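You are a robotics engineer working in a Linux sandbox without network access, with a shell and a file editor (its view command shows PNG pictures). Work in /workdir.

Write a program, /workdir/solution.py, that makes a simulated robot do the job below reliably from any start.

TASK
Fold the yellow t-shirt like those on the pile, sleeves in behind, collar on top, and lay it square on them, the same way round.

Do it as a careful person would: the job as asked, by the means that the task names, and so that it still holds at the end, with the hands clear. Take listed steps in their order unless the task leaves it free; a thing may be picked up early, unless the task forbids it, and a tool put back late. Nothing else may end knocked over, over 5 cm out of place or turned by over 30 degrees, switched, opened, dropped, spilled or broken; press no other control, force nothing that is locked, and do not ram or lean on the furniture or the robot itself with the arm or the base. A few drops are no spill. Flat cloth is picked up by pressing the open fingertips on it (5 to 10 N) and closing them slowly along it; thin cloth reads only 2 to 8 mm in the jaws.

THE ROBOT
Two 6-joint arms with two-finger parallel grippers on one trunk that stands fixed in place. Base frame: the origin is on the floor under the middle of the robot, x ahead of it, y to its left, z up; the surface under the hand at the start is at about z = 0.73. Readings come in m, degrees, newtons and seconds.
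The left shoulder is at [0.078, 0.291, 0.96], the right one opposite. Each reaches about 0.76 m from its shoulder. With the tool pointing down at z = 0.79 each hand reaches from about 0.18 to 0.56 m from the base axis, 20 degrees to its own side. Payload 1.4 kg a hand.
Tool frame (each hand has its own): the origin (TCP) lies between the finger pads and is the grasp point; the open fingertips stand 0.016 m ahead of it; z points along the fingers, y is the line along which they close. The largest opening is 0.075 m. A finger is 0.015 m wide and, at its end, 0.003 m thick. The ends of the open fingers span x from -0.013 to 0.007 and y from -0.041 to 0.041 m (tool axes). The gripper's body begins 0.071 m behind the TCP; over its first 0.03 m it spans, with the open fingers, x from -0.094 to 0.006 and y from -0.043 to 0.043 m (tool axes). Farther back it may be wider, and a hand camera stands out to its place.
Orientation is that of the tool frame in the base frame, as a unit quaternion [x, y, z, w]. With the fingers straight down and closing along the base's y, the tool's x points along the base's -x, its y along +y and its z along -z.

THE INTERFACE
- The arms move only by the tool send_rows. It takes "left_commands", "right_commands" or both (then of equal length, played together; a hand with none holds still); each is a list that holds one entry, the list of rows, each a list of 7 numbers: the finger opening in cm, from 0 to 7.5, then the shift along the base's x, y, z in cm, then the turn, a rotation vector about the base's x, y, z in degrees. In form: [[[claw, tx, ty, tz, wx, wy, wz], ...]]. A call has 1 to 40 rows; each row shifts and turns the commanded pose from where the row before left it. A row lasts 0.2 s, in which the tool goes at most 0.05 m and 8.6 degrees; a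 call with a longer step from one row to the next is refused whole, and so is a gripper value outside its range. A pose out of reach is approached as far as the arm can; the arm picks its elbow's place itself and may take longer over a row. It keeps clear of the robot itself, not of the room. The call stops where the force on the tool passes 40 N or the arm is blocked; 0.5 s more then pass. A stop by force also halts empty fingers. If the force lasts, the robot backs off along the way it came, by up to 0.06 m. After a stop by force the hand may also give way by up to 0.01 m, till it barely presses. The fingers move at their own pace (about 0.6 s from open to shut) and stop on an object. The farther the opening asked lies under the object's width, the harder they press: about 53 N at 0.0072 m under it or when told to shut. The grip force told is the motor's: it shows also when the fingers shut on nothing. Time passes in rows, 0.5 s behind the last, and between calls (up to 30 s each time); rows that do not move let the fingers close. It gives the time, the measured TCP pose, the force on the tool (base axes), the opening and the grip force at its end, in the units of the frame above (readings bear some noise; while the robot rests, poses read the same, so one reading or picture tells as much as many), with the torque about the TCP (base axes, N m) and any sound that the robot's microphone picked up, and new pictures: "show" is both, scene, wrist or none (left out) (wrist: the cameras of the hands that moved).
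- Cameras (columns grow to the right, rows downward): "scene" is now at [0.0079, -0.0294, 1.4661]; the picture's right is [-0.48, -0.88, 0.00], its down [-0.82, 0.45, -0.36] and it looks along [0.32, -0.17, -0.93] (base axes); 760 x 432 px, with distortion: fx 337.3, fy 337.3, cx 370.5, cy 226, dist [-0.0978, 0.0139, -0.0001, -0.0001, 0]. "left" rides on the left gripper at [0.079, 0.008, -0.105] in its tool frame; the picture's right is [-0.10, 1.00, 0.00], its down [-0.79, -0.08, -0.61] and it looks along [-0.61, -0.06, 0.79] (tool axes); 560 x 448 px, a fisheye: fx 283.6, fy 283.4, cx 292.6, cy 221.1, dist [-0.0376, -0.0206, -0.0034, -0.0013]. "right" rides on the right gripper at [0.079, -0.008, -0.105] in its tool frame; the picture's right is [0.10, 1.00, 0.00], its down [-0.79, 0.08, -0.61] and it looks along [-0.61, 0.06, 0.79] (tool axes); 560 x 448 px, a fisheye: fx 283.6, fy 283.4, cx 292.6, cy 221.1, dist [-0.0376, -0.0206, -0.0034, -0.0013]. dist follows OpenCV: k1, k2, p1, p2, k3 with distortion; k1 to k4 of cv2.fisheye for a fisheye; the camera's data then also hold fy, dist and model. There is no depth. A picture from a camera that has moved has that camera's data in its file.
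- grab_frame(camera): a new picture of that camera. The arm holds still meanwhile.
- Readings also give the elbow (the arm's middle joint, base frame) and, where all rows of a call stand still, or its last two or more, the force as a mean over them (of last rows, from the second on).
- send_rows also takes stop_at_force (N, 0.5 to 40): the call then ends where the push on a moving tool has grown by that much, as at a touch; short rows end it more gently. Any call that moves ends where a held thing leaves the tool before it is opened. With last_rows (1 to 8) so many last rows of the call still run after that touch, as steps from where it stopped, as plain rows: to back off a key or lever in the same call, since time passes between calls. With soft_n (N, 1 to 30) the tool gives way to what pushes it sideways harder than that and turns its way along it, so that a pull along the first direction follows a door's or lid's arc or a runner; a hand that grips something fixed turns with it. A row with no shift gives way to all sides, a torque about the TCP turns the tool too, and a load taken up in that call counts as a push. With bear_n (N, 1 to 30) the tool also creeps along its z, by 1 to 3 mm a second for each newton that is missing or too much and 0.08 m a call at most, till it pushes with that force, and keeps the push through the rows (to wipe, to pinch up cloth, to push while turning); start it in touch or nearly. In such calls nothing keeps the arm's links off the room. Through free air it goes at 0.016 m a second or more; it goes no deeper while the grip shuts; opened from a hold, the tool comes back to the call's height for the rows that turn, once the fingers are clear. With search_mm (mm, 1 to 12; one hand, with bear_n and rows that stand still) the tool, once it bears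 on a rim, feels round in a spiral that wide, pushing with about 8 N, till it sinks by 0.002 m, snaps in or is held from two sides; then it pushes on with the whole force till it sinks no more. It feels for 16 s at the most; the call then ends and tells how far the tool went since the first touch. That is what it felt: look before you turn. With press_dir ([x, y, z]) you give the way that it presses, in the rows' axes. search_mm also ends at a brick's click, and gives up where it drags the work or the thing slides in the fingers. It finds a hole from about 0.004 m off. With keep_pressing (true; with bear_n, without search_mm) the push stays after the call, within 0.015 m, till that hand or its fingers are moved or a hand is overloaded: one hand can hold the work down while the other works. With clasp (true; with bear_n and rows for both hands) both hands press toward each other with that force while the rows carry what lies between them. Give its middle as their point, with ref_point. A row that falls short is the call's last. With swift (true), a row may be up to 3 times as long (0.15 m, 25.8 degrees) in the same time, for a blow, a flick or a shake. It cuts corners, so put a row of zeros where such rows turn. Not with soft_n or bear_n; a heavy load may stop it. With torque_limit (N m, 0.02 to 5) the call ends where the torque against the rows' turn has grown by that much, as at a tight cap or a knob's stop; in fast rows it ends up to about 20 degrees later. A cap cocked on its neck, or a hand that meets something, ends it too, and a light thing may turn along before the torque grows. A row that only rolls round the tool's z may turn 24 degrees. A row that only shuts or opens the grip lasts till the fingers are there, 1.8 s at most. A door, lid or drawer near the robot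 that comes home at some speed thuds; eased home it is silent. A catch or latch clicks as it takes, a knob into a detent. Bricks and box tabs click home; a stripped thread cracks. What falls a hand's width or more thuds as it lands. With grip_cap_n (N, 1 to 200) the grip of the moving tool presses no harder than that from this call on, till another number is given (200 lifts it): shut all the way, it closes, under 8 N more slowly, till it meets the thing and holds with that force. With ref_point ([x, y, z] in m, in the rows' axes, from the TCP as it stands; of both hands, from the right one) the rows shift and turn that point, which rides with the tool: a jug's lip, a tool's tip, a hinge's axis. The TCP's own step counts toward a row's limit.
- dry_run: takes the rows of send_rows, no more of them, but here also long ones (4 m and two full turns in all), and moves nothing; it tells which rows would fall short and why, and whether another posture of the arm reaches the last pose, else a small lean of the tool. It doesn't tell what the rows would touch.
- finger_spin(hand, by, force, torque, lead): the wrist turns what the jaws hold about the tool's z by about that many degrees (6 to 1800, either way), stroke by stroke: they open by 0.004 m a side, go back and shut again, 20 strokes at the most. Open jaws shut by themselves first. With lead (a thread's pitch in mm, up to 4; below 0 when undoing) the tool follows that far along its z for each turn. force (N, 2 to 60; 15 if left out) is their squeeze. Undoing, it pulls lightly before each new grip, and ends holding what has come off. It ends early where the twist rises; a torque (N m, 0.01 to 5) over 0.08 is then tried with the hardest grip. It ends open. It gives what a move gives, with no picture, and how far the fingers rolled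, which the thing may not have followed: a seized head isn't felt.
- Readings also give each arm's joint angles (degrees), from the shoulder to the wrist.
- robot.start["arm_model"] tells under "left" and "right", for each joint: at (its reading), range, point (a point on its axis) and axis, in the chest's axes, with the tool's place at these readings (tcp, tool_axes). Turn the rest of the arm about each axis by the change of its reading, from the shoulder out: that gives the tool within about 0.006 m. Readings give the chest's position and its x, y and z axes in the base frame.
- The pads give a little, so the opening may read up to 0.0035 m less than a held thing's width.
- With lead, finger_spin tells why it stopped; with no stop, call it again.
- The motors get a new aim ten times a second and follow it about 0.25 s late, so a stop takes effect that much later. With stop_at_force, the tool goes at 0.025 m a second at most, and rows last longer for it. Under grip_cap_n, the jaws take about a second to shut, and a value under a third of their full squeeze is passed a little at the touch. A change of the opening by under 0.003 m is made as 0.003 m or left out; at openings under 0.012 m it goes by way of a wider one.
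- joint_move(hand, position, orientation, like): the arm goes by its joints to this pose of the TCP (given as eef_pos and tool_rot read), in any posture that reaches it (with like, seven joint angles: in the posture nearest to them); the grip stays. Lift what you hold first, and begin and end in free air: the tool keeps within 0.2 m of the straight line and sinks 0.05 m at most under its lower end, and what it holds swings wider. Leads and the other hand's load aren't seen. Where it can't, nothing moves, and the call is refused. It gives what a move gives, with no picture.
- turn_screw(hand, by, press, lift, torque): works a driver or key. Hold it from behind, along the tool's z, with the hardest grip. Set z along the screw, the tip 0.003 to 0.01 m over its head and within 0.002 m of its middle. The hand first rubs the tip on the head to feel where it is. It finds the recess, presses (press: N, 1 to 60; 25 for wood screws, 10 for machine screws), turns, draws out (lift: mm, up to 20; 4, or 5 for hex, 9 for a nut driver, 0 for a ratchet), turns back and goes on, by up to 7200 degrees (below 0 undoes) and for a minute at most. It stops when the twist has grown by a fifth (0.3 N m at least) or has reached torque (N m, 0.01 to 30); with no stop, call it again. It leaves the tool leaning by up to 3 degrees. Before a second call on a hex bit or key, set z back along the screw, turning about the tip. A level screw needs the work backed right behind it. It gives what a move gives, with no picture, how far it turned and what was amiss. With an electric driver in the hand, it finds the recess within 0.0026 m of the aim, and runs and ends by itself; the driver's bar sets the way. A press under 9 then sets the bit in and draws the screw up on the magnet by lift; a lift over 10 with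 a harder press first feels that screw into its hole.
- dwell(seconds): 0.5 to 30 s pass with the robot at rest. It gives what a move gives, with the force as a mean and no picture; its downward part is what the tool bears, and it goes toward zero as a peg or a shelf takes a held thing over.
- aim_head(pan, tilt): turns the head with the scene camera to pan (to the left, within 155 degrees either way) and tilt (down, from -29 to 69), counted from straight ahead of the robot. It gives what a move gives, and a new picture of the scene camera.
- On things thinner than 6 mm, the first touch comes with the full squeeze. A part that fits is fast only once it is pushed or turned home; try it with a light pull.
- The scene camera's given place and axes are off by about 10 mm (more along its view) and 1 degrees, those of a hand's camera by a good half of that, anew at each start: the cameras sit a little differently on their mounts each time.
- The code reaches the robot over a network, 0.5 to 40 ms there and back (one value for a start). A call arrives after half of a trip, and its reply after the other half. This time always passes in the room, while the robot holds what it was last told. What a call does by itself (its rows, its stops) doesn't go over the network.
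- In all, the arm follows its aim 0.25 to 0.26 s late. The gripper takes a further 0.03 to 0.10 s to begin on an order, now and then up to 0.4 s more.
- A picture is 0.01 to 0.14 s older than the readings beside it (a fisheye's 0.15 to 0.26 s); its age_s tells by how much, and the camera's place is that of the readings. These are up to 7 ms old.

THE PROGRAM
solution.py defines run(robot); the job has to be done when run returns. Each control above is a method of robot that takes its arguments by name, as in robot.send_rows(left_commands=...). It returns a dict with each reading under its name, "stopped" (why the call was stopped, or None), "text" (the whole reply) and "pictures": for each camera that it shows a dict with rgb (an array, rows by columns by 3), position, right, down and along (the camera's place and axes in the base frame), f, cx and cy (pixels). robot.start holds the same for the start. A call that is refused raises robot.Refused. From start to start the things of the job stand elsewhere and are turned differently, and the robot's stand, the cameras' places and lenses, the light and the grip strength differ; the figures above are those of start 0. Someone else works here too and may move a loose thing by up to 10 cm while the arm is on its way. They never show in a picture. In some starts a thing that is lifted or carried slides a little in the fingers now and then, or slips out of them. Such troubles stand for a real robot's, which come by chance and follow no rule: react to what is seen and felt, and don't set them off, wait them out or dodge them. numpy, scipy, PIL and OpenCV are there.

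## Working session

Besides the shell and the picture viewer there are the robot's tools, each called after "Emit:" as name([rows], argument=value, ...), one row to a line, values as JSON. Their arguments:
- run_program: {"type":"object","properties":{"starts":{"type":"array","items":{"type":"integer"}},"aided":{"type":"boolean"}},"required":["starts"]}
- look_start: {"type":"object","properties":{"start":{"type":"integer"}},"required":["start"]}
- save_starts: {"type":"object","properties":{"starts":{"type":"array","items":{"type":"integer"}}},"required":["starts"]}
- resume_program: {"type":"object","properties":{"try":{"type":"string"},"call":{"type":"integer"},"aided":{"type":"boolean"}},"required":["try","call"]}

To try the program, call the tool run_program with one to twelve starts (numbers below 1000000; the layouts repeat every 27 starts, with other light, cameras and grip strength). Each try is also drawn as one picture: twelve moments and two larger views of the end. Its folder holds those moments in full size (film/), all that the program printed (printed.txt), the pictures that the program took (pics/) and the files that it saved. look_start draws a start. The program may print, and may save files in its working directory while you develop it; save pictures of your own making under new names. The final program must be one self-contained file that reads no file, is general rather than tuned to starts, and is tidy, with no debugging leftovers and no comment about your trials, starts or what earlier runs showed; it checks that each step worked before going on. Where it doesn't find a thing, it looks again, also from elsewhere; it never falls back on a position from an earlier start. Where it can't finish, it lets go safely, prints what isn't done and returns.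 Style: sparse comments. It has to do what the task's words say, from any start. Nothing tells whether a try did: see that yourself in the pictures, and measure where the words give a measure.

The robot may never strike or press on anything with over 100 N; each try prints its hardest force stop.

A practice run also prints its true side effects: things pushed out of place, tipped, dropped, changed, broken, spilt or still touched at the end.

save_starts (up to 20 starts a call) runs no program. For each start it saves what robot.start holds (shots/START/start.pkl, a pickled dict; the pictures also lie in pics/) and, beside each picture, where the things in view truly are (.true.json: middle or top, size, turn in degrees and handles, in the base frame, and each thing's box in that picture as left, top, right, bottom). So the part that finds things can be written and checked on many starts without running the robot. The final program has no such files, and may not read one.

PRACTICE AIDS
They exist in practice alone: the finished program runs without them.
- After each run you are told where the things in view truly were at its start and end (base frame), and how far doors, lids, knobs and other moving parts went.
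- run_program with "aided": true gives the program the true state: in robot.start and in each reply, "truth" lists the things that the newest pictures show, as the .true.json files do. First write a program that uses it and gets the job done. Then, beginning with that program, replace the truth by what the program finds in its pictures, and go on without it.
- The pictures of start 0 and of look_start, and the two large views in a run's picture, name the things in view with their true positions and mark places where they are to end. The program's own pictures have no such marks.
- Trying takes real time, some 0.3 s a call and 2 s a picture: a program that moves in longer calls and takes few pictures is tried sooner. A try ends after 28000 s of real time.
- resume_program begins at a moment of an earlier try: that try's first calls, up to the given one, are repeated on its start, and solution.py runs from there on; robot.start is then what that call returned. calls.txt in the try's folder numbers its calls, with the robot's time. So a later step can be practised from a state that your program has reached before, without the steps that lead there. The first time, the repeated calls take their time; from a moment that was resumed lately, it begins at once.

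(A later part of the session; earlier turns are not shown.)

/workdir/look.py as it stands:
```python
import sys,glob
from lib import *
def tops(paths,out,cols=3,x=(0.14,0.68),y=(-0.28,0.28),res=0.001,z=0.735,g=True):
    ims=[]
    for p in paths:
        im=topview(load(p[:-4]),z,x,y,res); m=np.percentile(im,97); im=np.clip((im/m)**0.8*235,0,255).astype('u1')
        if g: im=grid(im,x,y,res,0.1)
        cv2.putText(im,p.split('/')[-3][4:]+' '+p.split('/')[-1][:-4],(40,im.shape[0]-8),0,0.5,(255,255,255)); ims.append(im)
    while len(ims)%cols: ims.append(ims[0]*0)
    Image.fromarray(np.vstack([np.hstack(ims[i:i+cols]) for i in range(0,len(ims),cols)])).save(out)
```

Emit:
run_program(starts=[10,37,64,91,118,145,172,199], aided=true)

```text
start 10: the program ran to its end; ended at 78 s after 27 calls; force stops 1, the hardest at 40 N; side effects: none; picture: runs/008_start10/film.png
truly, at the start (base frame, m): yellow t-shirt middle [0.411, -0.02, 0.732], its own corners (two of the hem, then the upper outer ends) [[0.209, 0.135, 0.732], [0.202, -0.166, 0.732], [0.506, -0.253, 0.733], [0.517, 0.208, 0.733]], the middle of its top edge [0.591, -0.024, 0.732], 100% lying open; checked towel middle [0.256, -0.441, 0.752], its own corners [[0.225, -0.335, 0.731], [0.184, -0.404, 0.731], [0.321, -0.559, 0.731], [0.336, -0.385, 0.737]], 22% lying open; folded yellow t-shirt middle [0.394, 0.407, 0.76], turned -96.0 degrees; folded yellow t-shirt middle [0.388, 0.412, 0.74], turned -99.0 degrees; teal tray middle [0.522, -0.46, 0.742], turned -90.0 degrees
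truly, at the end (base frame, m): yellow t-shirt middle [0.407, 0.06, 0.745], its own corners (two of the hem, then the upper outer ends) [[0.317, 0.201, 0.732], [0.39, 0.069, 0.732], [0.461, -0.001, 0.731], [0.504, 0.169, 0.731]], the middle of its top edge [0.516, -0.024, 0.732], 41% lying open; checked towel middle [0.256, -0.441, 0.752], its own corners [[0.225, -0.335, 0.731], [0.184, -0.404, 0.731], [0.321, -0.559, 0.731], [0.336, -0.385, 0.737]], 22% lying open; teal tray middle [0.522, -0.46, 0.742], turned -90.0 degrees; folded yellow t-shirt middle [0.394, 0.407, 0.76], turned -96.0 degrees; folded yellow t-shirt middle [0.388, 0.412, 0.74], turned -99.0 degrees
 1.4/54
op2 down   r286 t29.8 | l 0.566 0.047 0.746 (9 40 -2) e[-3  1  4] Fz 1 g 7.0/22 | r 0.261 -0.062 0.738 (12 -4 0) e[ 1  5 -4] Fz -2 g 1.4/54
op2 free   r300 t31.6 | l 0.546 0.034 0.787 (10 40 -2) e[ 3 -1 -6] Fz -1 g 30.1/0 | r 0.262 -0.075 0.789 (11 -5 0) e[-3  1 -8] Fz -2 g 30.1/0
op2 park   r310 t34.3 | l 0.298 0.299 0.954 (0 -1 0) e[-2 -1 -6] Fz -2 g 30.1/0 | r 0.300 -0.295 0.953 (0 0 0) e[ 0  5 -7] Fz -2 g 30.1/0
    [[0.271, -0.08, 0.739], [0.633, 0.058, 0.737], [0.57, 0.166, 0.741], [0.317, 0.144, 0.732]] [[0.317, 0.137, 0.741], [0.254, -0.038, 0.732], [0.525, 0.021, 0.731], [0.579, 0.156, 0.731]] 0.772
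op3 over   r319 t38.5 | l 0.388 0.086 0.754 (-70 32 0) e[ 0 -2  4] Fz 2 g 38.8/0 | r 0.431 -0.030 0.753 (109 32 0) e[ 1 -2  3] Fz -0 g 39.2/0
op3 shut   r376 t42.5 | l 0.400 0.079 0.725 (-70 35 1) e[ 13 -11  15] Fz 6 g 2.8/54 | r 0.446 -0.021 0.738 (109 33 -2) e[16  6 28] Fz 10 g 1.4/45
op3 up     r473 t46.3 | l 0.516 0.122 0.951 (-94 32 4) e[-4  2  1] Fz -1 g 2.8/54 | r 0.507 -0.006 0.939 (83 34 -2) e[  0   2 -11] Fz -2 g 1.4/44
op3 down   r575 t50.1 | l 0.296 0.143 0.744 (-96 31 0) e[-1 -1 -2] Fz -1 g 2.8/54 | r 0.297 0.016 0.747 (83 32 -1) e[14  0  1] Fz 4 g 1.4/45
op3 free   r592 t51.9 | l 0.281 0.152 0.793 (-95 31 0) e[-7 -1 -6] Fz -1 g 30.4/0 | r 0.272 0.007 0.789 (83 31 0) e[ 0 -2 -9] Fz -1 g 30.1/0
op3 park   r598 t55.7 | l 0.297 0.419 0.958 (-1 0 0) e[-3 -1 -2] Fz -1 g 30.4/0 | r 0.300 -0.296 0.957 (1 0 0) e[ 0  4 -3] Fz -1 g 30.1/0
    [[0.507, -0.056, 0.736], [0.511, 0.153, 0.74], [0.302, 0.209, 0.748], [0.304, 0.004, 0.741]] [[0.317, 0.2, 0.732], [0.39, 0.069, 0.732], [0.461, -0.002, 0.731], [0.504, 0.161, 0.733]] 0.778
packet [0.406 0.077 0.73 ] 0.2109341613153881 0.20597056080450019 variant 0
carry over r603 t58.4 | l 0.416 0.160 0.770 (-6 5 0) e[ 1 -2  5] Fz 1 g 50.4/0
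carry shut r652 t66.2 | l 0.417 0.156 0.730 (-6 5 -1) e[ 3 -8 20] Fz 11 g 0.0/29
carry up   r666 t69.9 | l 0.387 0.363 0.805 (-6 3 0) e[-2  1 -5] Fz 1 g 0.0/29
carry down r673 t72.5 | l 0.402 0.490 0.792 (-6 4 0) e[-1 -1  1] Fz 0 g 0.0/29
carry free r675 t74.3 | l 0.398 0.499 0.837 (-6 3 0) e[-4 -3 -9] Fz -2 g 40.3/0
look       r678 t75.8 | l 0.373 0.407 0.898 (0 0 0) e[-1  0 -2] Fz 0 g 40.3/0
away       r683 t78.1 | l 0.296 0.100 0.958 (0 0 0) e[-4  0 -2] Fz -2 g 40.3/0
    [[0.508, -0.054, 0.735], [0.512, 0.161, 0.738], [0.292, 0.208, 0.752], [0.304, 0.004, 0.747]] [[0.317, 0.201, 0.732], [0.39, 0.069, 0.732], [0.461, -0.001, 0.731], [0.504, 0.169, 0.731]] 0.776

start 37: the program ran to its end; ended at 90 s after 27 calls; force stops 0; side effects: none; picture: runs/008_start37/film.png
truly, at the start (base frame, m): yellow t-shirt middle [0.411, -0.02, 0.732], its own corners (two of the hem, then the upper outer ends) [[0.209, 0.135, 0.732], [0.202, -0.166, 0.732], [0.506, -0.253, 0.733], [0.517, 0.208, 0.733]], the middle of its top edge [0.591, -0.024, 0.732], 100% lying open; folded yellow t-shirt middle [0.394, 0.407, 0.76], turned -96.0 degrees; folded yellow t-shirt middle [0.388, 0.412, 0.74], turned -99.0 degrees; checked towel middle [0.256, -0.441, 0.752], its own corners [[0.225, -0.335, 0.731], [0.184, -0.404, 0.731], [0.321, -0.559, 0.731], [0.336, -0.385, 0.737]], 22% lying open
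truly, at the end (base frame, m): yellow t-shirt middle [0.398, 0.37, 0.77], its own corners (two of the hem, then the upper outer ends) [[0.383, 0.302, 0.731], [0.291, 0.195, 0.732], [0.454, 0.323, 0.731], [0.443, 0.447, 0.774]], the middle of its top edge [0.463, 0.388, 0.772], 44% lying open; checked towel middle [0.256, -0.441, 0.752], its own corners [[0.225, -0.335, 0.731], [0.184, -0.404, 0.731], [0.321, -0.559, 0.731], [0.336, -0.385, 0.737]], 22% lying open; teal tray middle [0.522, -0.46, 0.742], turned -90.0 degrees; folded yellow t-shirt middle [0.396, 0.421, 0.76], turned -99.0 degrees; folded yellow t-shirt middle [0.388, 0.414, 0.74], turned -99.0 degrees
1  3] Fz -2 g 0.0/31
op2 down   r350 t41.6 | l 0.570 0.047 0.747 (10 41 -2) e[1 2 5] Fz 1 g 2.2/45 | r 0.258 -0.064 0.740 (12 -5 0) e[-3  3 -2] Fz -2 g 0.0/31
op2 free   r363 t43.5 | l 0.546 0.033 0.790 (10 41 -2) e[ 4 -2 -3] Fz -1 g 30.2/0 | r 0.261 -0.075 0.792 (11 -5 0) e[-4  1 -4] Fz -1 g 29.4/0
op2 park   r369 t46.2 | l 0.299 0.299 0.956 (0 0 0) e[-1 -1 -4] Fz -2 g 30.2/0 | r 0.298 -0.296 0.956 (0 0 0) e[-2  4 -4] Fz -1 g 29.4/0
    [[0.438, -0.056, 0.732], [0.611, 0.045, 0.736], [0.523, 0.228, 0.731], [0.295, 0.176, 0.732]] [[0.295, 0.176, 0.732], [0.438, -0.056, 0.732], [0.543, 0.125, 0.744], [0.55, 0.137, 0.731]] 0.796
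op3 over   r376 t50.4 | l 0.376 0.128 0.757 (-70 32 0) e[ 3 -1  7] Fz 2 g 39.4/0 | r 0.415 0.010 0.753 (110 31 0) e[ 0 -2  3] Fz 1 g 38.6/0
op3 shut   r400 t53.2 | l 0.383 0.120 0.725 (-70 35 1) e[11 -9 16] Fz 7 g 3.0/54 | r 0.430 0.026 0.742 (109 33 -3) e[15 12 31] Fz 9 g 1.9/54
op3 up     r442 t57.1 | l 0.521 0.124 0.957 (-94 32 4) e[1 4 7] Fz -0 g 2.9/54 | r 0.505 -0.001 0.944 (84 34 -3) e[-2  6 -6] Fz -1 g 1.8/54
op3 down   r482 t60.9 | l 0.298 0.142 0.746 (-96 32 0) e[ 2 -1  0] Fz -2 g 2.9/54 | r 0.293 0.022 0.750 (84 32 -1) e[10  5  4] Fz 2 g 1.8/54
op3 free   r496 t62.7 | l 0.283 0.152 0.795 (-95 32 0) e[-5 -1 -3] Fz -1 g 29.9/0 | r 0.270 0.009 0.794 (83 31 0) e[-2 -1 -5] Fz -1 g 30.6/0
op3 park   r503 t66.4 | l 0.300 0.417 0.960 (0 0 0) e[ 0 -3  0] Fz -2 g 29.9/0 | r 0.298 -0.296 0.960 (1 0 0) e[-2  4  0] Fz 0 g 30.6/0
    [[0.301, -0.025, 0.742], [0.606, 0.034, 0.736], [0.577, 0.189, 0.733], [0.289, 0.194, 0.74]] [[0.34, 0.203, 0.732], [0.308, -0.005, 0.731], [0.519, 0.13, 0.734], [0.479, 0.125, 0.731]] 0.773
packet [0.443 0.098 0.73 ] 0.29205347346846633 0.18383276093688022 variant 1
carry over r507 t69.4 | l 0.455 0.170 0.774 (-6 7 0) e[ 4 -2  9] Fz 1 g 49.9/0
carry shut r590 t77.4 | l 0.457 0.162 0.732 (-6 7 -2) e[  8 -11  24] Fz 10 g 7.7/13
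carry up   r628 t81.4 | l 0.389 0.350 0.858 (-5 4 0) e[ 1 -1 -2] Fz 0 g 7.2/10
carry down r666 t84.2 | l 0.398 0.474 0.795 (-5 4 0) e[-3 -6  4] Fz 1 g 7.2/10
carry free r681 t85.9 | l 0.400 0.488 0.840 (-5 4 0) e[-1 -3 -6] Fz -2 g 40.2/0
look       r684 t87.5 | l 0.376 0.407 0.899 (0 0 0) e[ 2  0 -1] Fz 0 g 40.2/0
away       r689 t89.8 | l 0.299 0.100 0.963 (0 0 0) e[-1  0  3] Fz -2 g 40.2/0
    [[0.291, 0.195, 0.732], [0.547, 0.348, 0.732], [0.443, 0.502, 0.791], [0.256, 0.293, 0.749]] [[0.383, 0.302, 0.731], [0.291, 0.195, 0.732], [0.454, 0.323, 0.731], [0.443, 0.447, 0.774]] 0.819

start 64: the program ran to its end; ended at 96 s after 27 calls; force stops 0; side effects: none; picture: runs/008_start64/film.png
truly, at the start (base frame, m): yellow t-shirt middle [0.411, -0.02, 0.732], its own corners (two of the hem, then the upper outer ends) [[0.209, 0.135, 0.732], [0.202, -0.166, 0.732], [0.506, -0.253, 0.733], [0.517, 0.208, 0.733]], the middle of its top edge [0.591, -0.024, 0.732], 100% lying open; checked towel middle [0.256, -0.441, 0.752], its own corners [[0.225, -0.335, 0.731], [0.184, -0.404, 0.731], [0.321, -0.559, 0.731], [0.336, -0.385, 0.737]], 22% lying open; folded yellow t-shirt middle [0.394, 0.407, 0.76], turned -96.0 degrees; folded yellow t-shirt middle [0.388, 0.412, 0.74], turned -99.0 degrees; teal tray middle [0.522, -0.46, 0.742], turned -90.0 degrees
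truly, at the end (base frame, m): yellow t-shirt middle [0.404, 0.35, 0.768], its own corners (two of the hem, then the upper outer ends) [[0.321, 0.311, 0.732], [0.341, 0.246, 0.732], [0.418, 0.199, 0.731], [0.444, 0.496, 0.771]], the middle of its top edge [0.486, 0.336, 0.765], 40% lying open; checked towel middle [0.256, -0.441, 0.752], its own corners [[0.225, -0.335, 0.731], [0.184, -0.404, 0.731], [0.321, -0.559, 0.731], [0.336, -0.385, 0.737]], 22% lying open; teal tray middle [0.522, -0.46, 0.742], turned -90.0 degrees; folded yellow t-shirt middle [0.394, 0.413, 0.76], turned -95.0 degrees; folded yellow t-shirt middle [0.388, 0.413, 0.74], turned -99.0 degrees
2  1] Fz -1 g 1.7/54
op2 down   r404 t42.1 | l 0.569 0.048 0.745 (10 41 -2) e[0 2 3] Fz 0 g 2.2/54 | r 0.258 -0.063 0.740 (11 -5 0) e[-2  3 -2] Fz -1 g 1.7/54
op2 free   r415 t43.9 | l 0.547 0.032 0.790 (10 41 -2) e[ 4 -3 -3] Fz -1 g 30.3/0 | r 0.261 -0.076 0.791 (11 -6 0) e[-4  0 -6] Fz -3 g 30.3/0
op2 park   r421 t46.6 | l 0.301 0.299 0.955 (0 0 0) e[ 1 -1 -5] Fz -2 g 30.3/0 | r 0.300 -0.297 0.956 (0 0 0) e[ 0  3 -4] Fz -1 g 30.3/0
    [[0.274, -0.085, 0.742], [0.609, 0.049, 0.735], [0.501, 0.221, 0.736], [0.283, 0.161, 0.732]] [[0.283, 0.161, 0.732], [0.271, -0.05, 0.732], [0.516, 0.125, 0.735], [0.545, 0.148, 0.731]] 0.775
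op3 over   r430 t50.8 | l 0.381 0.112 0.755 (-70 32 0) e[ 2 -2  5] Fz 1 g 39.3/0 | r 0.420 -0.005 0.755 (109 31 0) e[ 0 -2  5] Fz 1 g 39.3/0
op3 shut   r472 t55.0 | l 0.392 0.105 0.725 (-70 35 1) e[ 15 -10  16] Fz 5 g 2.9/54 | r 0.437 0.013 0.741 (109 34 -3) e[16 14 32] Fz 10 g 1.9/54
op3 up     r517 t59.8 | l 0.519 0.125 0.952 (-94 32 4) e[-2  4  2] Fz -2 g 2.9/54 | r 0.508 -0.007 0.954 (83 35 -4) e[1 0 4] Fz -4 g 1.9/54
op3 down   r551 t63.6 | l 0.298 0.144 0.745 (-95 32 0) e[ 1  0 -1] Fz -2 g 2.9/54 | r 0.291 0.021 0.751 (84 32 -1) e[8 4 5] Fz 0 g 1.9/55
op3 free   r565 t65.4 | l 0.284 0.151 0.795 (-95 31 0) e[-4 -1 -4] Fz -2 g 30.3/0 | r 0.270 0.006 0.793 (83 30 0) e[-3 -4 -5] Fz -1 g 30.3/0
op3 park   r573 t69.2 | l 0.299 0.416 0.960 (0 0 0) e[-1 -4  0] Fz -1 g 30.3/0 | r 0.298 -0.297 0.959 (0 0 0) e[-2  3 -1] Fz -1 g 30.3/0
    [[0.346, -0.051, 0.743], [0.51, -0.04, 0.742], [0.504, 0.175, 0.741], [0.279, 0.173, 0.749]] [[0.341, 0.223, 0.732], [0.362, -0.012, 0.732], [0.412, -0.026, 0.731], [0.463, 0.165, 0.731]] 0.78
packet [0.41  0.064 0.73 ] 0.1927550736378894 0.21448226712406665 variant 2
carry over r577 t72.2 | l 0.425 0.151 0.772 (-6 5 0) e[ 6 -2  7] Fz 2 g 50.3/0
carry shut r677 t80.5 | l 0.427 0.150 0.730 (-6 6 0) e[11 -4 22] Fz 10 g 5.0/10
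carry up   r724 t86.9 | l 0.387 0.300 0.967 (-5 4 0) e[ 4 -2 -3] Fz -1 g 4.8/10
carry down r748 t90.5 | l 0.401 0.488 0.794 (-5 4 0) e[-3 -8  3] Fz 0 g 4.8/10
carry free r757 t92.2 | l 0.403 0.501 0.840 (-5 4 0) e[ 0 -5 -6] Fz -1 g 40.1/0
look       r760 t93.8 | l 0.378 0.407 0.896 (0 0 0) e[ 4  0 -4] Fz 0 g 40.1/0
away       r764 t96.1 | l 0.300 0.099 0.962 (0 0 0) e[ 0 -1  2] Fz -2 g 40.1/0
    [[0.43, 0.195, 0.739], [0.488, 0.506, 0.751], [0.382, 0.511, 0.757], [0.309, 0.274, 0.748]] [[0.321, 0.311, 0.732], [0.341, 0.246, 0.732], [0.418, 0.199, 0.731], [0.444, 0.496, 0.771]] 0.801

start 91: the program ran to its end; ended at 104 s after 27 calls; force stops 0; side effects: none; picture: runs/008_start91/film.png
truly, at the start (base frame, m): yellow t-shirt middle [0.411, -0.02, 0.732], its own corners (two of the hem, then the upper outer ends) [[0.209, 0.135, 0.732], [0.202, -0.166, 0.732], [0.506, -0.253, 0.733], [0.517, 0.208, 0.733]], the middle of its top edge [0.591, -0.024, 0.732], 100% lying open; folded yellow t-shirt middle [0.394, 0.407, 0.76], turned -96.0 degrees; folded yellow t-shirt middle [0.388, 0.412, 0.74], turned -99.0 degrees; checked towel middle [0.256, -0.441, 0.752], its own corners [[0.225, -0.335, 0.731], [0.184, -0.404, 0.731], [0.321, -0.559, 0.731], [0.336, -0.385, 0.737]], 22% lying open; teal tray middle [0.522, -0.46, 0.742], turned -90.0 degrees
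truly, at the end (base frame, m): yellow t-shirt middle [0.397, 0.388, 0.77], its own corners (two of the hem, then the upper outer ends) [[0.371, 0.543, 0.732], [0.443, 0.382, 0.772], [0.443, 0.269, 0.731], [0.404, 0.422, 0.772]], the middle of its top edge [0.506, 0.366, 0.74], 43% lying open; checked towel middle [0.256, -0.441, 0.752], its own corners [[0.225, -0.335, 0.731], [0.184, -0.404, 0.731], [0.321, -0.559, 0.731], [0.336, -0.385, 0.737]], 22% lying open; teal tray middle [0.522, -0.46, 0.742], turned -90.0 degrees; folded yellow t-shirt middle [0.394, 0.407, 0.76], turned -96.0 degrees; folded yellow t-shirt middle [0.388, 0.412, 0.74], turned -99.0 degrees
0 1] Fz -0 g 1.8/52
op2 down   r415 t46.7 | l 0.568 0.047 0.746 (10 41 -2) e[-1  1  4] Fz 1 g 2.2/55 | r 0.259 -0.065 0.742 (11 -5 0) e[-1  2  0] Fz -1 g 1.8/51
op2 free   r430 t48.5 | l 0.545 0.033 0.789 (10 41 -2) e[ 2 -2 -4] Fz -0 g 30.0/0 | r 0.263 -0.075 0.793 (11 -6 0) e[-2  1 -4] Fz -1 g 30.4/0
op2 park   r436 t51.3 | l 0.300 0.297 0.955 (0 0 0) e[ 0 -3 -5] Fz -0 g 30.0/0 | r 0.298 -0.295 0.956 (0 0 0) e[-2  5 -4] Fz -1 g 30.4/0
    [[0.284, -0.085, 0.748], [0.615, 0.05, 0.739], [0.506, 0.216, 0.736], [0.282, 0.167, 0.732]] [[0.282, 0.167, 0.732], [0.273, -0.061, 0.732], [0.518, 0.106, 0.738], [0.562, 0.114, 0.731]] 0.783
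op3 over   r445 t55.5 | l 0.382 0.112 0.756 (-70 32 0) e[ 3 -1  6] Fz 1 g 39.2/0 | r 0.424 -0.002 0.757 (110 31 0) e[2 1 7] Fz 1 g 39.4/0
op3 shut   r485 t59.4 | l 0.391 0.103 0.725 (-70 35 1) e[ 13 -11  16] Fz 7 g 2.4/54 | r 0.437 0.012 0.742 (110 34 -4) e[17 16 33] Fz 10 g 2.0/43
op3 up     r539 t64.1 | l 0.519 0.125 0.953 (-94 32 4) e[-1  5  3] Fz 0 g 2.2/54 | r 0.507 -0.006 0.957 (83 35 -3) e[0 1 7] Fz -2 g 1.8/43
op3 down   r580 t67.9 | l 0.298 0.145 0.745 (-95 32 0) e[ 2  1 -1] Fz -1 g 2.2/54 | r 0.294 0.022 0.750 (84 33 -1) e[10  5  4] Fz 2 g 1.8/43
op3 free   r593 t69.7 | l 0.285 0.153 0.796 (-95 32 0) e[-3  1 -3] Fz -1 g 30.4/0 | r 0.271 0.007 0.795 (84 30 0) e[-1 -2 -4] Fz -2 g 29.8/0
op3 park   r601 t73.6 | l 0.300 0.418 0.959 (0 0 0) e[ 0 -2 -1] Fz -1 g 30.4/0 | r 0.300 -0.296 0.959 (0 0 0) e[ 0  4 -1] Fz 1 g 29.8/0
    [[0.466, -0.093, 0.754], [0.523, 0.131, 0.741], [0.338, 0.231, 0.732], [0.3, -0.013, 0.748]] [[0.338, 0.231, 0.732], [0.39, 0.0, 0.732], [0.454, 0.008, 0.731], [0.447, 0.145, 0.731]] 0.78
packet [0.407 0.064 0.73 ] 0.18394615433122075 0.23768322552138949 variant 3
carry over r605 t76.4 | l 0.351 0.166 0.770 (41 0 0) e[ 4 -1  5] Fz 1 g 50.4/0
carry shut r684 t85.3 | l 0.354 0.160 0.729 (42 0 -2) e[ 9 -8 19] Fz 12 g 6.0/10
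carry up   r731 t92.8 | l 0.464 0.285 1.049 (42 13 -12) e[ 0  0 -1] Fz -4 g 5.6/7
carry down r759 t97.7 | l 0.341 0.508 0.797 (41 0 0) e[ 6 -3  6] Fz 2 g 5.6/7
carry free r768 t99.5 | l 0.330 0.516 0.841 (42 0 0) e[ 0 -4 -5] Fz -2 g 39.6/0
look       r772 t101.6 | l 0.375 0.409 0.898 (0 0 0) e[ 1  2 -2] Fz 0 g 39.6/0
away       r776 t104.0 | l 0.299 0.101 0.963 (0 0 0) e[-1  1  3] Fz -2 g 39.6/0
    [[0.374, 0.231, 0.744], [0.522, 0.32, 0.736], [0.367, 0.553, 0.737], [0.302, 0.533, 0.731]] [[0.371, 0.543, 0.732], [0.443, 0.382, 0.772], [0.443, 0.269, 0.731], [0.404, 0.422, 0.772]] 0.811

start 118: the program ran to its end; ended at 113 s after 27 calls; force stops 0; side effects: none; picture: runs/008_start118/film.png
truly, at the start (base frame, m): yellow t-shirt middle [0.411, -0.02, 0.732], its own corners (two of the hem, then the upper outer ends) [[0.209, 0.135, 0.732], [0.202, -0.166, 0.732], [0.506, -0.253, 0.733], [0.517, 0.208, 0.733]], the middle of its top edge [0.591, -0.024, 0.732], 100% lying open; folded yellow t-shirt middle [0.394, 0.407, 0.76], turned -96.0 degrees; folded yellow t-shirt middle [0.388, 0.412, 0.74], turned -99.0 degrees; checked towel middle [0.256, -0.441, 0.752], its own corners [[0.225, -0.335, 0.731], [0.184, -0.404, 0.731], [0.321, -0.559, 0.731], [0.336, -0.385, 0.737]], 22% lying open; teal tray middle [0.522, -0.46, 0.742], turned -90.0 degrees
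truly, at the end (base frame, m): yellow t-shirt middle [0.413, 0.399, 0.779], its own corners (two of the hem, then the upper outer ends) [[0.371, 0.44, 0.782], [0.408, 0.361, 0.772], [0.487, 0.297, 0.736], [0.435, 0.42, 0.772]], the middle of its top edge [0.494, 0.39, 0.732], 37% lying open; checked towel middle [0.256, -0.441, 0.752], its own corners [[0.225, -0.335, 0.731], [0.184, -0.404, 0.731], [0.321, -0.559, 0.731], [0.336, -0.385, 0.737]], 22% lying open; teal tray middle [0.522, -0.46, 0.742], turned -90.0 degrees; folded yellow t-shirt middle [0.394, 0.407, 0.76], turned -96.0 degrees; folded yellow t-shirt middle [0.388, 0.412, 0.74], turned -99.0 degrees
op2 down   r393 t47.1 | l 0.567 0.048 0.747 (10 41 -2) e[-3  3  5] Fz 1 g 1.7/44 | r 0.256 -0.065 0.740 (11 -5 0) e[-4  1 -2] Fz -1 g 0.0/23
op2 free   r405 t49.1 | l 0.545 0.035 0.789 (10 40 -2) e[ 2  0 -5] Fz -1 g 30.5/0 | r 0.260 -0.076 0.792 (12 -5 0) e[-5  0 -5] Fz -1 g 30.0/0
op2 park   r411 t51.8 | l 0.298 0.294 0.956 (0 0 0) e[-2 -6 -4] Fz -2 g 30.5/0 | r 0.298 -0.297 0.957 (0 0 0) e[-2  3 -3] Fz -1 g 30.0/0
    [[0.375, -0.028, 0.732], [0.626, 0.058, 0.738], [0.539, 0.234, 0.737], [0.268, 0.128, 0.732]] [[0.268, 0.128, 0.732], [0.478, -0.032, 0.733], [0.512, 0.102, 0.737], [0.554, 0.121, 0.731]] 0.787
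op3 over   r421 t56.0 | l 0.376 0.129 0.753 (-70 32 0) e[ 4 -1  3] Fz 2 g 39.6/0 | r 0.414 0.009 0.753 (110 32 0) e[-1 -5  3] Fz -0 g 38.9/0
op3 shut   r537 t69.1 | l 0.383 0.123 0.725 (-70 35 1) e[13 -8 15] Fz 7 g 2.9/54 | r 0.430 0.027 0.742 (109 33 -3) e[15 11 31] Fz 7 g 2.6/54
op3 up     r576 t73.0 | l 0.517 0.124 0.955 (-94 32 4) e[-3  4  5] Fz -3 g 2.9/54 | r 0.506 -0.003 0.940 (84 34 -2) e[ -1   4 -10] Fz -2 g 2.4/54
op3 down   r619 t76.8 | l 0.299 0.142 0.745 (-95 32 0) e[ 3 -2 -1] Fz -2 g 2.9/54 | r 0.300 0.023 0.755 (83 33 -2) e[17  7  9] Fz 4 g 2.6/53
op3 free   r634 t78.6 | l 0.283 0.151 0.795 (-95 31 0) e[-5 -1 -4] Fz -2 g 30.5/0 | r 0.273 0.009 0.795 (84 31 0) e[ 1  0 -4] Fz -1 g 30.0/0
op3 park   r642 t82.3 | l 0.299 0.416 0.961 (0 0 0) e[-1 -4  1] Fz -2 g 30.5/0 | r 0.299 -0.296 0.961 (1 0 0) e[-1  4  1] Fz -2 g 30.0/0
    [[0.308, -0.051, 0.737], [0.6, 0.059, 0.735], [0.529, 0.213, 0.75], [0.297, 0.173, 0.747]] [[0.371, 0.165, 0.732], [0.308, -0.051, 0.737], [0.484, 0.111, 0.731], [0.473, 0.101, 0.735]] 0.768
packet [0.434 0.098 0.73 ] 0.2527251018414137 0.18367897123062987 variant 4
carry over r647 t86.1 | l 0.330 0.108 0.769 (-95 10 0) e[ 4 -2  4] Fz 2 g 48.5/0
carry shut r718 t94.1 | l 0.338 0.103 0.731 (-95 10 2) e[15 -8 21] Fz 15 g 8.4/19
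carry up   r762 t101.5 | l 0.515 0.392 0.989 (-95 5 11) e[-3 -2 -1] Fz -3 g 7.9/16
carry down r788 t105.7 | l 0.294 0.415 0.794 (-94 2 -2) e[ 8 -3  3] Fz -0 g 7.7/16
carry free r800 t107.5 | l 0.276 0.415 0.843 (-94 2 -4) e[-1 -5 -3] Fz -0 g 39.6/0
look       r806 t110.8 | l 0.371 0.401 0.904 (0 0 0) e[-3 -6  4] Fz -1 g 39.6/0
away       r810 t113.1 | l 0.298 0.098 0.961 (0 0 0) e[-2 -2  1] Fz -2 g 39.6/0
    [[0.353, 0.31, 0.777], [0.559, 0.334, 0.76], [0.515, 0.477, 0.786], [0.287, 0.459, 0.771]] [[0.371, 0.44, 0.782], [0.408, 0.361, 0.772], [0.487, 0.297, 0.736], [0.435, 0.42, 0.772]] 0.817

start 145: the program ran to its end; ended at 89 s after 28 calls; force stops 0; side effects: none; picture: runs/008_start145/film.png
truly, at the start (base frame, m): yellow t-shirt middle [0.411, -0.02, 0.732], its own corners (two of the hem, then the upper outer ends) [[0.209, 0.135, 0.732], [0.202, -0.166, 0.732], [0.506, -0.253, 0.733], [0.517, 0.208, 0.733]], the middle of its top edge [0.591, -0.024, 0.732], 100% lying open; checked towel middle [0.256, -0.441, 0.752], its own corners [[0.225, -0.335, 0.731], [0.184, -0.404, 0.731], [0.321, -0.559, 0.731], [0.336, -0.385, 0.737]], 22% lying open; folded yellow t-shirt middle [0.394, 0.407, 0.76], turned -96.0 degrees; folded yellow t-shirt middle [0.388, 0.412, 0.74], turned -99.0 degrees; teal tray middle [0.522, -0.46, 0.742], turned -90.0 degrees
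truly, at the end (base frame, m): yellow t-shirt middle [0.413, 0.365, 0.764], its own corners (two of the hem, then the upper outer ends) [[0.307, 0.324, 0.739], [0.327, 0.201, 0.732], [0.482, 0.321, 0.731], [0.493, 0.399, 0.772]], the middle of its top edge [0.527, 0.45, 0.732], 50% lying open; folded yellow t-shirt middle [0.403, 0.398, 0.76], turned -114.0 degrees; checked towel middle [0.256, -0.441, 0.752], its own corners [[0.225, -0.335, 0.731], [0.184, -0.404, 0.731], [0.321, -0.559, 0.731], [0.336, -0.385, 0.737]], 22% lying open; folded yellow t-shirt middle [0.389, 0.418, 0.74], turned -100.0 degrees; teal tray middle [0.522, -0.46, 0.742], turned -90.0 degrees
9 (0 0 0) e[-2  3 -1] Fz 1 g 30.1/0
    [[0.316, 0.01, 0.732], [0.622, 0.056, 0.747], [0.584, 0.197, 0.732], [0.29, 0.176, 0.732]] [[0.29, 0.176, 0.732], [0.427, -0.049, 0.734], [0.552, 0.126, 0.734], [0.549, 0.161, 0.731]] 0.786
op3 over   r412 t54.7 | l 0.375 0.129 0.758 (-70 32 0) e[ 2 -1  8] Fz 2 g 39.1/0 | r 0.417 0.013 0.758 (110 32 0) e[2 0 8] Fz -0 g 39.1/0
op3 shut   r467 t58.4 | l 0.383 0.122 0.725 (-70 35 1) e[11 -8 17] Fz 7 g 2.7/42 | r 0.428 0.025 0.742 (109 34 -3) e[14 11 34] Fz 9 g 2.0/53
op3 up     r507 t62.4 | l 0.520 0.124 0.957 (-93 32 4) e[-1  4  7] Fz -2 g 2.7/42 | r 0.506 -0.002 0.949 (84 34 -2) e[-1  5 -1] Fz -2 g 2.0/53
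op3 down   r545 t66.2 | l 0.297 0.144 0.748 (-96 32 0) e[0 0 2] Fz -2 g 2.7/41 | r 0.291 0.019 0.751 (84 33 0) e[7 3 5] Fz -0 g 2.0/52
op3 free   r557 t68.0 | l 0.282 0.152 0.798 (-96 32 0) e[-5  0 -1] Fz -2 g 30.2/0 | r 0.272 0.008 0.796 (84 31 0) e[-1 -1 -3] Fz -1 g 29.5/0
op3 park   r565 t71.8 | l 0.300 0.418 0.962 (0 0 0) e[ 0 -2  2] Fz -2 g 30.2/0 | r 0.300 -0.297 0.962 (0 0 0) e[0 3 2] Fz -2 g 29.5/0
    [[0.301, -0.034, 0.732], [0.592, 0.027, 0.748], [0.531, 0.214, 0.732], [0.294, 0.194, 0.747]] [[0.337, 0.182, 0.732], [0.313, -0.036, 0.732], [0.506, 0.104, 0.731], [0.47, 0.104, 0.731]] 0.778
packet [0.43 0.1  0.73] 0.25832037761488424 0.2028093255378165 variant 5
scoop over r570 t74.6 | l 0.446 0.237 0.777 (-6 1 -58) e[ 2  1 12] Fz 2 g 44.2/0
scoop in   r582 t77.0 | l 0.437 0.158 0.749 (-3 0 -57) e[ 3 10  4] Fz 1 g 44.2/0
scoop shut r596 t78.4 | l 0.436 0.154 0.746 (-7 1 -57) e[ 1 -3  8] Fz 1 g 4.6/12
carry up   r630 t82.0 | l 0.388 0.336 0.815 (-6 3 -55) e[ 1 -3  5] Fz 1 g 4.6/12
carry down r667 t84.8 | l 0.400 0.463 0.798 (-4 12 -44) e[-1 -5  7] Fz 1 g 4.6/13
free       r681 t86.2 | l 0.402 0.482 0.806 (-4 13 -44) e[ -5 -45   5] Fz 0 g 30.4/0
    ! left hand out of reach, approached as far as the arm can: row 4 (row 4: joint 4 at its end (1 is at the shoulder); short by 0.009 m and 0.0 degrees)
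look       r684 t86.9 | l 0.402 0.482 0.806 (-4 13 -44) e[ 28  75 -94] Fz -1 g 30.4/0
    ! left hand out of reach, approached as far as the arm can: row 1 (row 1: joint 4 at its end (1 is at the shoulder); short by 0.031 m and 0.0 degrees)
away       r696 t89.3 | l 0.327 0.180 0.870 (-4 13 -43) e[ 27  80 -90] Fz 0 g 30.4/0
    [[0.327, 0.201, 0.732], [0.572, 0.337, 0.737], [0.463, 0.514, 0.737], [0.273, 0.361, 0.761]] [[0.307, 0.324, 0.739], [0.327, 0.201, 0.732], [0.482, 0.321, 0.731], [0.493, 0.399, 0.772]] 0.802

start 172: the program ran to its end; ended at 84 s after 28 calls; force stops 1, the hardest at 40 N; side effects: none; picture: runs/008_start172/film.png
truly, at the start (base frame, m): yellow t-shirt middle [0.411, -0.02, 0.732], its own corners (two of the hem, then the upper outer ends) [[0.209, 0.135, 0.732], [0.202, -0.166, 0.732], [0.506, -0.253, 0.733], [0.517, 0.208, 0.733]], the middle of its top edge [0.591, -0.024, 0.732], 100% lying open; checked towel middle [0.256, -0.441, 0.752], its own corners [[0.225, -0.335, 0.731], [0.184, -0.404, 0.731], [0.321, -0.559, 0.731], [0.336, -0.385, 0.737]], 22% lying open; folded yellow t-shirt middle [0.394, 0.407, 0.76], turned -96.0 degrees; folded yellow t-shirt middle [0.388, 0.412, 0.74], turned -99.0 degrees
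truly, at the end (base frame, m): yellow t-shirt middle [0.392, 0.333, 0.765], its own corners (two of the hem, then the upper outer ends) [[0.454, 0.289, 0.732], [0.352, 0.153, 0.74], [0.46, 0.189, 0.731], [0.443, 0.455, 0.772]], the middle of its top edge [0.472, 0.379, 0.772], 44% lying open; folded yellow t-shirt middle [0.394, 0.407, 0.76], turned -96.0 degrees; folded yellow t-shirt middle [0.388, 0.412, 0.74], turned -99.0 degrees; checked towel middle [0.256, -0.441, 0.752], its own corners [[0.225, -0.335, 0.731], [0.184, -0.404, 0.731], [0.321, -0.559, 0.731], [0.336, -0.385, 0.737]], 22% lying open; teal tray middle [0.522, -0.46, 0.742], turned -90.0 degrees
46.1 | l 0.391 0.106 0.725 (-70 35 2) e[ 15 -10  15] Fz 6 g 3.2/54 | r 0.437 0.015 0.743 (109 34 -4) e[18 16 34] Fz 8 g 2.5/54
op3 up     r400 t50.9 | l 0.519 0.124 0.952 (-94 32 3) e[-1  3  2] Fz -3 g 3.2/54 | r 0.507 -0.006 0.956 (83 35 -3) e[0 1 6] Fz -4 g 2.2/54
op3 down   r444 t54.7 | l 0.298 0.143 0.745 (-95 32 0) e[ 1  0 -1] Fz -1 g 3.2/54 | r 0.297 0.026 0.755 (83 33 -2) e[14 10  9] Fz 4 g 2.2/54
op3 free   r461 t56.4 | l 0.283 0.152 0.795 (-95 31 0) e[-5 -1 -4] Fz -2 g 29.9/0 | r 0.271 0.008 0.792 (84 31 0) e[-2 -1 -7] Fz -1 g 30.2/0
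op3 park   r468 t60.1 | l 0.300 0.416 0.961 (0 0 0) e[ 0 -4  1] Fz -1 g 29.9/0 | r 0.298 -0.298 0.961 (1 0 0) e[-2  2  1] Fz -2 g 30.2/0
    [[0.308, -0.011, 0.749], [0.442, -0.062, 0.74], [0.434, 0.195, 0.738], [0.291, 0.171, 0.736]] [[0.447, 0.144, 0.734], [0.369, -0.034, 0.744], [0.428, 0.007, 0.732], [0.418, 0.125, 0.739]] 0.773
packet [0.369 0.073 0.73 ] 0.13915241676261925 0.21699095024249035 variant 6
scoop over r472 t62.9 | l 0.387 0.217 0.768 (-6 1 -57) e[3 1 3] Fz 2 g 43.9/0
scoop in   r481 t65.1 | l 0.391 0.170 0.749 (-6 2 -56) e[17 42  4] Fz 0 g 43.9/0
    ! stopped in row 9 (left hand): the force on the tool passed its limit at 40 N (the readings are from after the stop); the commanded pose is now the measured one
scoop shut r496 t66.5 | l 0.376 0.141 0.735 (-6 2 -56) e[ 1  4 -3] Fz 1 g 4.3/54
carry up   r551 t73.3 | l 0.383 0.316 0.972 (-4 15 -50) e[-1 -3  2] Fz -2 g 4.3/54
carry down r611 t79.3 | l 0.401 0.475 0.793 (-5 13 -42) e[0 0 2] Fz 1 g 4.0/54
    ! the left forearm leant on something, up to 14 N
free       r625 t80.7 | l 0.401 0.482 0.807 (-4 12 -44) e[ -6 -52   6] Fz 2 g 29.9/0
    ! left hand out of reach, approached as far as the arm can: row 4 (row 4: joint 4 at its end (1 is at the shoulder); short by 0.013 m and 0.0 degrees)
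    ! the left forearm leant on something, up to 7 N
look       r632 t81.4 | l 0.401 0.482 0.807 (-4 12 -44) e[ 27  75 -93] Fz 0 g 29.9/0
    ! left hand out of reach, approached as far as the arm can: row 1 (row 1: joint 4 at its end (1 is at the shoulder); short by 0.03 m and 0.0 degrees)
    ! the left forearm leant on something, up to 9 N
away       r652 t83.7 | l 0.331 0.185 0.864 (-4 13 -43) e[ 31  85 -96] Fz -0 g 29.9/0
    ! the left forearm leant on something, up to 6 N
    [[0.454, 0.18, 0.732], [0.466, 0.468, 0.775], [0.365, 0.491, 0.787], [0.292, 0.214, 0.743]] [[0.454, 0.289, 0.732], [0.352, 0.153, 0.74], [0.46, 0.189, 0.731], [0.443, 0.455, 0.772]] 0.804

start 199: the program ran to its end; ended at 86 s after 27 calls; force stops 0; side effects: none; picture: runs/008_start199/film.png
truly, at the start (base frame, m): yellow t-shirt middle [0.411, -0.02, 0.732], its own corners (two of the hem, then the upper outer ends) [[0.209, 0.135, 0.732], [0.202, -0.166, 0.732], [0.506, -0.253, 0.733], [0.517, 0.208, 0.733]], the middle of its top edge [0.591, -0.024, 0.732], 100% lying open; folded yellow t-shirt middle [0.394, 0.407, 0.76], turned -96.0 degrees; folded yellow t-shirt middle [0.388, 0.412, 0.74], turned -99.0 degrees; checked towel middle [0.256, -0.441, 0.752], its own corners [[0.225, -0.335, 0.731], [0.184, -0.404, 0.731], [0.321, -0.559, 0.731], [0.336, -0.385, 0.737]], 22% lying open
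truly, at the end (base frame, m): yellow t-shirt middle [0.396, 0.398, 0.778], its own corners (two of the hem, then the upper outer ends) [[0.477, 0.466, 0.772], [0.432, 0.312, 0.759], [0.424, 0.223, 0.731], [0.45, 0.472, 0.789]], the middle of its top edge [0.489, 0.422, 0.772], 38% lying open; checked towel middle [0.256, -0.441, 0.752], its own corners [[0.225, -0.335, 0.731], [0.184, -0.404, 0.731], [0.321, -0.559, 0.731], [0.336, -0.385, 0.737]], 22% lying open; teal tray middle [0.522, -0.46, 0.742], turned -90.0 degrees; folded yellow t-shirt middle [0.394, 0.407, 0.76], turned -96.0 degrees; folded yellow t-shirt middle [0.388, 0.412, 0.74], turned -99.0 degrees
Fz -1 g 1.9/54
op2 down   r260 t32.8 | l 0.568 0.047 0.745 (10 41 -2) e[-1  1  3] Fz -0 g 0.0/34 | r 0.259 -0.061 0.742 (11 -5 0) e[-1  6  0] Fz -1 g 1.9/54
op2 free   r269 t34.6 | l 0.545 0.034 0.789 (10 41 -2) e[ 2 -1 -5] Fz -1 g 29.7/0 | r 0.259 -0.077 0.793 (11 -6 0) e[-6 -1 -4] Fz -2 g 30.0/0
op2 park   r275 t37.3 | l 0.302 0.298 0.953 (0 0 0) e[ 2 -2 -7] Fz -1 g 29.7/0 | r 0.299 -0.296 0.955 (0 0 0) e[-1  4 -5] Fz -1 g 30.0/0
    [[0.255, -0.09, 0.743], [0.573, 0.063, 0.748], [0.518, 0.207, 0.738], [0.192, 0.057, 0.741]] [[0.213, 0.021, 0.732], [0.24, -0.055, 0.734], [0.437, -0.085, 0.733], [0.476, 0.102, 0.732]] 0.786
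op3 over   r283 t41.5 | l 0.379 0.112 0.754 (-70 32 0) e[ 1 -3  4] Fz 2 g 38.6/0 | r 0.422 -0.003 0.755 (109 31 0) e[ 1 -2  5] Fz 0 g 38.9/0
op3 shut   r364 t49.5 | l 0.388 0.105 0.726 (-70 35 1) e[ 10 -11  16] Fz 8 g 6.5/6 | r 0.435 0.011 0.741 (109 33 -3) e[15 11 32] Fz 9 g 2.4/48
op3 up     r417 t54.3 | l 0.518 0.125 0.950 (-94 32 4) e[-2  4  0] Fz 0 g 3.0/54 | r 0.508 -0.008 0.956 (83 35 -3) e[ 1 -1  6] Fz -3 g 2.4/48
op3 down   r462 t58.1 | l 0.300 0.143 0.745 (-96 32 0) e[ 4  0 -1] Fz -1 g 3.0/54 | r 0.292 0.020 0.751 (83 32 -1) e[9 4 5] Fz 2 g 2.4/48
op3 free   r475 t59.9 | l 0.284 0.151 0.795 (-95 32 0) e[-3 -2 -4] Fz -2 g 30.0/0 | r 0.274 0.009 0.795 (84 31 0) e[ 1  0 -4] Fz -0 g 30.2/0
op3 park   r483 t63.6 | l 0.299 0.418 0.959 (0 0 0) e[-1 -2 -1] Fz -2 g 30.0/0 | r 0.296 -0.298 0.963 (0 0 0) e[-4  2  3] Fz -2 g 30.2/0
    [[0.461, 0.022, 0.746], [0.431, 0.202, 0.734], [0.291, 0.172, 0.747], [0.267, -0.05, 0.732]] [[0.446, 0.11, 0.738], [0.425, 0.055, 0.732], [0.279, -0.055, 0.731], [0.413, 0.124, 0.751]] 0.786
packet [0.362 0.086 0.73 ] 0.16075420489985132 0.19958531557921996 variant 7
carry over r489 t66.3 | l 0.372 0.152 0.771 (-5 5 0) e[ 2 -2  6] Fz 1 g 50.2/0
carry shut r542 t70.4 | l 0.374 0.140 0.733 (-6 6 -3) e[  5 -15  24] Fz 15 g 8.6/52
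carry up   r620 t76.8 | l 0.383 0.294 0.965 (-5 4 0) e[ 1 -2 -5] Fz 0 g 8.4/51
carry down r675 t80.4 | l 0.395 0.467 0.792 (-5 4 0) e[-6 -7  1] Fz 1 g 8.4/51
carry free r688 t82.1 | l 0.397 0.483 0.840 (-5 4 0) e[-4 -2 -6] Fz -0 g 40.5/0
look       r691 t83.8 | l 0.373 0.405 0.898 (0 0 0) e[-1 -2 -2] Fz 1 g 40.5/0
away       r696 t86.1 | l 0.297 0.098 0.961 (0 0 0) e[-3 -2  1] Fz -2 g 40.5/0
    [[0.377, 0.244, 0.734], [0.424, 0.223, 0.731], [0.468, 0.515, 0.761], [0.32, 0.502, 0.789]] [[0.477, 0.466, 0.772], [0.432, 0.312, 0.759], [0.424, 0.223, 0.731], [0.45, 0.472, 0.789]] 0.813
```

```bash
cd /workdir && ls runs/008_start64/pics | grep png | tr '\n' ' ' && cat runs/008_start64/printed.txt | cut -c1-200 | head -30
```

```text
000_left.png 000_right.png 000_scene.png 001_scene.png 002_left.png 002_right.png 003_left.png 003_right.png 006_left.png 006_right.png 006_scene.png 008_left.png 008_right.png 008_scene.png 009_left.png 009_right.png 010_left.png 010_right.png 013_left.png 013_right.png 013_scene.png 015_left.png 015_right.png 015_scene.png 016_left.png 016_right.png 017_left.png 017_right.png 019_left.png 019_right.png 019_scene.png 020_left.png 020_right.png 020_scene.png 022_left.png 022_right.png 022_scene.png 023_left.png 024_left.png 026_left.png 026_scene.png 027_right.png 028_left.png 028_scene.png 030_left.png 031_left.png 031_scene.png op1 over   r8 t4.0 | l 0.551 0.072 0.753 (-1 34 0) e[-4  1  3] Fz 0 g 40.1/0 | r 0.236 0.077 0.753 (-1 -12 0) e[ 3 -1  3] Fz 1 g 40.2/0
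op1 shut   r205 t17.0 | l 0.567 0.068 0.728 (-1 36 0) e[ 9 -3 18] Fz 5 g 2.4/54 | r 0.233 0.087 0.737 (-1 -14 2) e[ 2  9 26] Fz 10 g 0.0/20
op1 up     r230 t19.9 | l 0.567 0.050 0.886 (11 31 -1) e[ 0 -1  6] Fz -2 g 2.3/54 | r 0.259 -0.057 0.877 (11 -5 0) e[ 0  5 -3] Fz -1 g 0.0/20
op1 down   r260 t23.5 | l 0.507 0.210 0.737 (11 29 0) e[-1 -2 -5] Fz -0 g 2.3/54 | r 0.203 0.100 0.744 (12 -7 0) e[3 0 2] Fz 1 g 0.0/20
op1 free   r271 t25.3 | l 0.481 0.221 0.793 (11 30 0) e[ 3  1 -2] Fz -1 g 30.2/0 | r 0.198 0.106 0.789 (12 -8 0) e[ 0 -5 -8] Fz -2 g 30.0/0
op1 park   r278 t28.4 | l 0.299 0.301 0.957 (0 0 0) e[-1  1 -3] Fz -1 g 30.2/0 | r 0.298 -0.297 0.953 (0 -1 0) e[-2  3 -7] Fz -1 g 30.0/0
    [[0.287, -0.131, 0.732], [0.6, -0.105, 0.733], [0.56, 0.195, 0.739], [0.298, 0.165, 0.732]] [[0.298, 0.165, 0.732], [0.287, -0.131, 0.732], [0.606, -0.093, 0.732], [0.54, 0.154, 0.731]] 0.774
op2 over   r284 t31.7 | l 0.564 0.040 0.756 (33 42 0) e[-3 -3  6] Fz 1 g 39.2/0 | r 0.262 -0.070 0.754 (12 -4 0) e[-2 -3  4] Fz 1 g 39.0/0
op2 shut   r321 t36.0 | l 0.580 0.036 0.733 (33 44 -2) e[12 -8 24] Fz 3 g 2.3/54 | r 0.263 -0.061 0.732 (12 -5 1) e[-2  5 22] Fz 12 g 1.7/55
op2 up     r358 t38.8 | l 0.523 0.182 0.867 (12 30 0) e[ 4 -2 -3] Fz -0 g 2.2/54 | r 0.213 0.070 0.871 (12 -4 0) e[ 3 -2  1] Fz -1 g 1.7/54
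op2 down   r404 t42.1 | l 0.569 0.048 0.745 (10 41 -2) e[0 2 3] Fz 0 g 2.2/54 | r 0.258 -0.063 0.740 (11 -5 0) e[-2  3 -2] Fz -1 g 1.7/54
op2 free   r415 t43.9 | l 0.547 0.032 0.790 (10 41 -2) e[ 4 -3 -3] Fz -1 g 30.3/0 | r 0.261 -0.076 0.791 (11 -6 0) e[-4  0 -6] Fz -3 g 30.3/0
op2 park   r421 t46.6 | l 0.301 0.299 0.955 (0 0 0) e[ 1 -1 -5] Fz -2 g 30.3/0 | r 0.300 -0.297 0.956 (0 0 0) e[ 0  3 -4] Fz -1 g 30.3/0
    [[0.274, -0.085, 0.742], [0.609, 0.049, 0.735], [0.501, 0.221, 0.736], [0.283, 0.161, 0.732]] [[0.283, 0.161, 0.732], [0.271, -0.05, 0.732], [0.516, 0.125, 0.735], [0.545, 0.148, 0.731]] 0.775
op3 over   r430 t50.8 | l 0.381 0.112 0.755 (-70 32 0) e[ 2 -2  5] Fz 1 g 39.3/0 | r 0.420 -0.005 0.755 (109 31 0) e[ 0 -2  5] Fz 1 g 39.3/0
op3 shut   r472 t55.0 | l 0.392 0.105 0.725 (-70 35 1) e[ 15 -10  16] Fz 5 g 2.9/54 | r 0.437 0.013 0.741 (109 34 -3) e[16 14 32] Fz 10 g 1.9/54
op3 up     r517 t59.8 | l 0.519 0.125 0.952 (-94 32 4) e[-2  4  2] Fz -2 g 2.9/54 | r 0.508 -0.007 0.954 (83 35 -4) e[1 0 4] Fz -4 g 1.9/54
op3 down   r551 t63.6 | l 0.298 0.144 0.745 (-95 32 0) e[ 1  0 -1] Fz -2 g 2.9/54 | r 0.291 0.021 0.751 (84 32 -1) e[8 4 5] Fz 0 g 1.9/55
op3 free   r565 t65.4 | l 0.284 0.151 0.795 (-95 31 0) e[-4 -1 -4] Fz -2 g 30.3/0 | r 0.270 0.006 0.793 (83 30 0) e[-3 -4 -5] Fz -1 g 30.3/0
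op3 park   r573 t69.2 | l 0.299 0.416 0.960 (0 0 0) e[-1 -4  0] Fz -1 g 30.3/0 | r 0.298 -0.297 0.959 (0 0 0) e[-2  3 -1] Fz -1 g 30.3/0
    [[0.346, -0.051, 0.743], [0.51, -0.04, 0.742], [0.504, 0.175, 0.741], [0.279, 0.173, 0.749]] [[0.341, 0.223, 0.732], [0.362, -0.012, 0.732], [0.412, -0.026, 0.731], [0.463, 0.165, 0.731]] 0.78
packet [0.41  0.064 0.73 ] 0.1927550736378894 0.21448226712406665 variant 2
carry over r577 t72.2 | l 0.425 0.151 0.772 (-6 5 0) e[ 6 -2  7] Fz 2 g 50.3/0
carry shut r677 t80.5 | l 0.427 0.150 0.730 (-6 6 0) e[11 -4 22] Fz 10 g 5.0/10
carry up   r724 t86.9 | l 0.387 0.300 0.967 (-5 4 0) e[ 4 -2 -3] Fz -1 g 4.8/10
carry down r748 t90.5 | l 0.401 0.488 0.794 (-5 4 0) e[-3 -8  3] Fz 0 g 4.8/10
carry free r757 t92.2 | l 0.403 0.501 0.840 (-5 4 0) e[ 0 -5 -6] Fz -1 g 40.1/0
look       r760 t93.8 | l 0.378 0.407 0.896 (0 0 0) e[ 4  0 -4] Fz 0 g 40.1/0
away       r764 t96.1 | l 0.300 0.099 0.962 (0 0 0) e[ 0 -1  2] Fz -2 g 40.1/0
    [[0.43, 0.195, 0.739], [0.488, 0.506, 0.751], [0.382, 0.511, 0.757], [0.309, 0.274, 0.748]] [[0.321, 0.311, 0.732], [0.341, 0.246, 0.732], [0.418, 0.199, 0.731], [0.444, 0.496, 0.771]] 0.801
```

```bash
cd /workdir && python3 - <<'E'
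from look import *
import glob
P=[]
for s in [10,37,64,91]:
    f=sorted(glob.glob(f'runs/008_start{s}/pics/*_scene.png')); print([x[-13:-10] for x in f])
    P+= [f[3],f[5],f[8]]
tops(P,'v/a.png',cols=3,x=(0.14,0.66),y=(-0.2,0.3),res=0.0011)
P=[]
for s in [118,145,172,199]:
    f=sorted(glob.glob(f'runs/008_start{s}/pics/*_scene.png')); print([x[-13:-10] for x in f])
    P+= [f[3],f[5],f[8]]
tops(P,'v/b.png',cols=3,x=(0.14,0.66),y=(-0.2,0.3),res=0.0011)
E
```

```text
['000', '001', '006', '008', '013', '015', '019', '020', '022', '026', '028', '031']
['000', '001', '006', '008', '013', '015', '019', '020', '022', '026', '028', '031']
['000', '001', '006', '008', '013', '015', '019', '020', '022', '026', '028', '031']
['000', '001', '006', '008', '013', '015', '019', '020', '022', '026', '028', '031']
['000', '001', '006', '008', '013', '015', '019', '020', '022', '026', '028', '031']
['000', '001', '006', '008', '013', '015', '019', '020', '022', '024', '026', '028', '031']
['000', '001', '006', '008', '013', '015', '019', '020', '022', '024', '026', '028', '031']
['000', '001', '006', '008', '013', '015', '019', '020', '022', '026', '028', '031']
```

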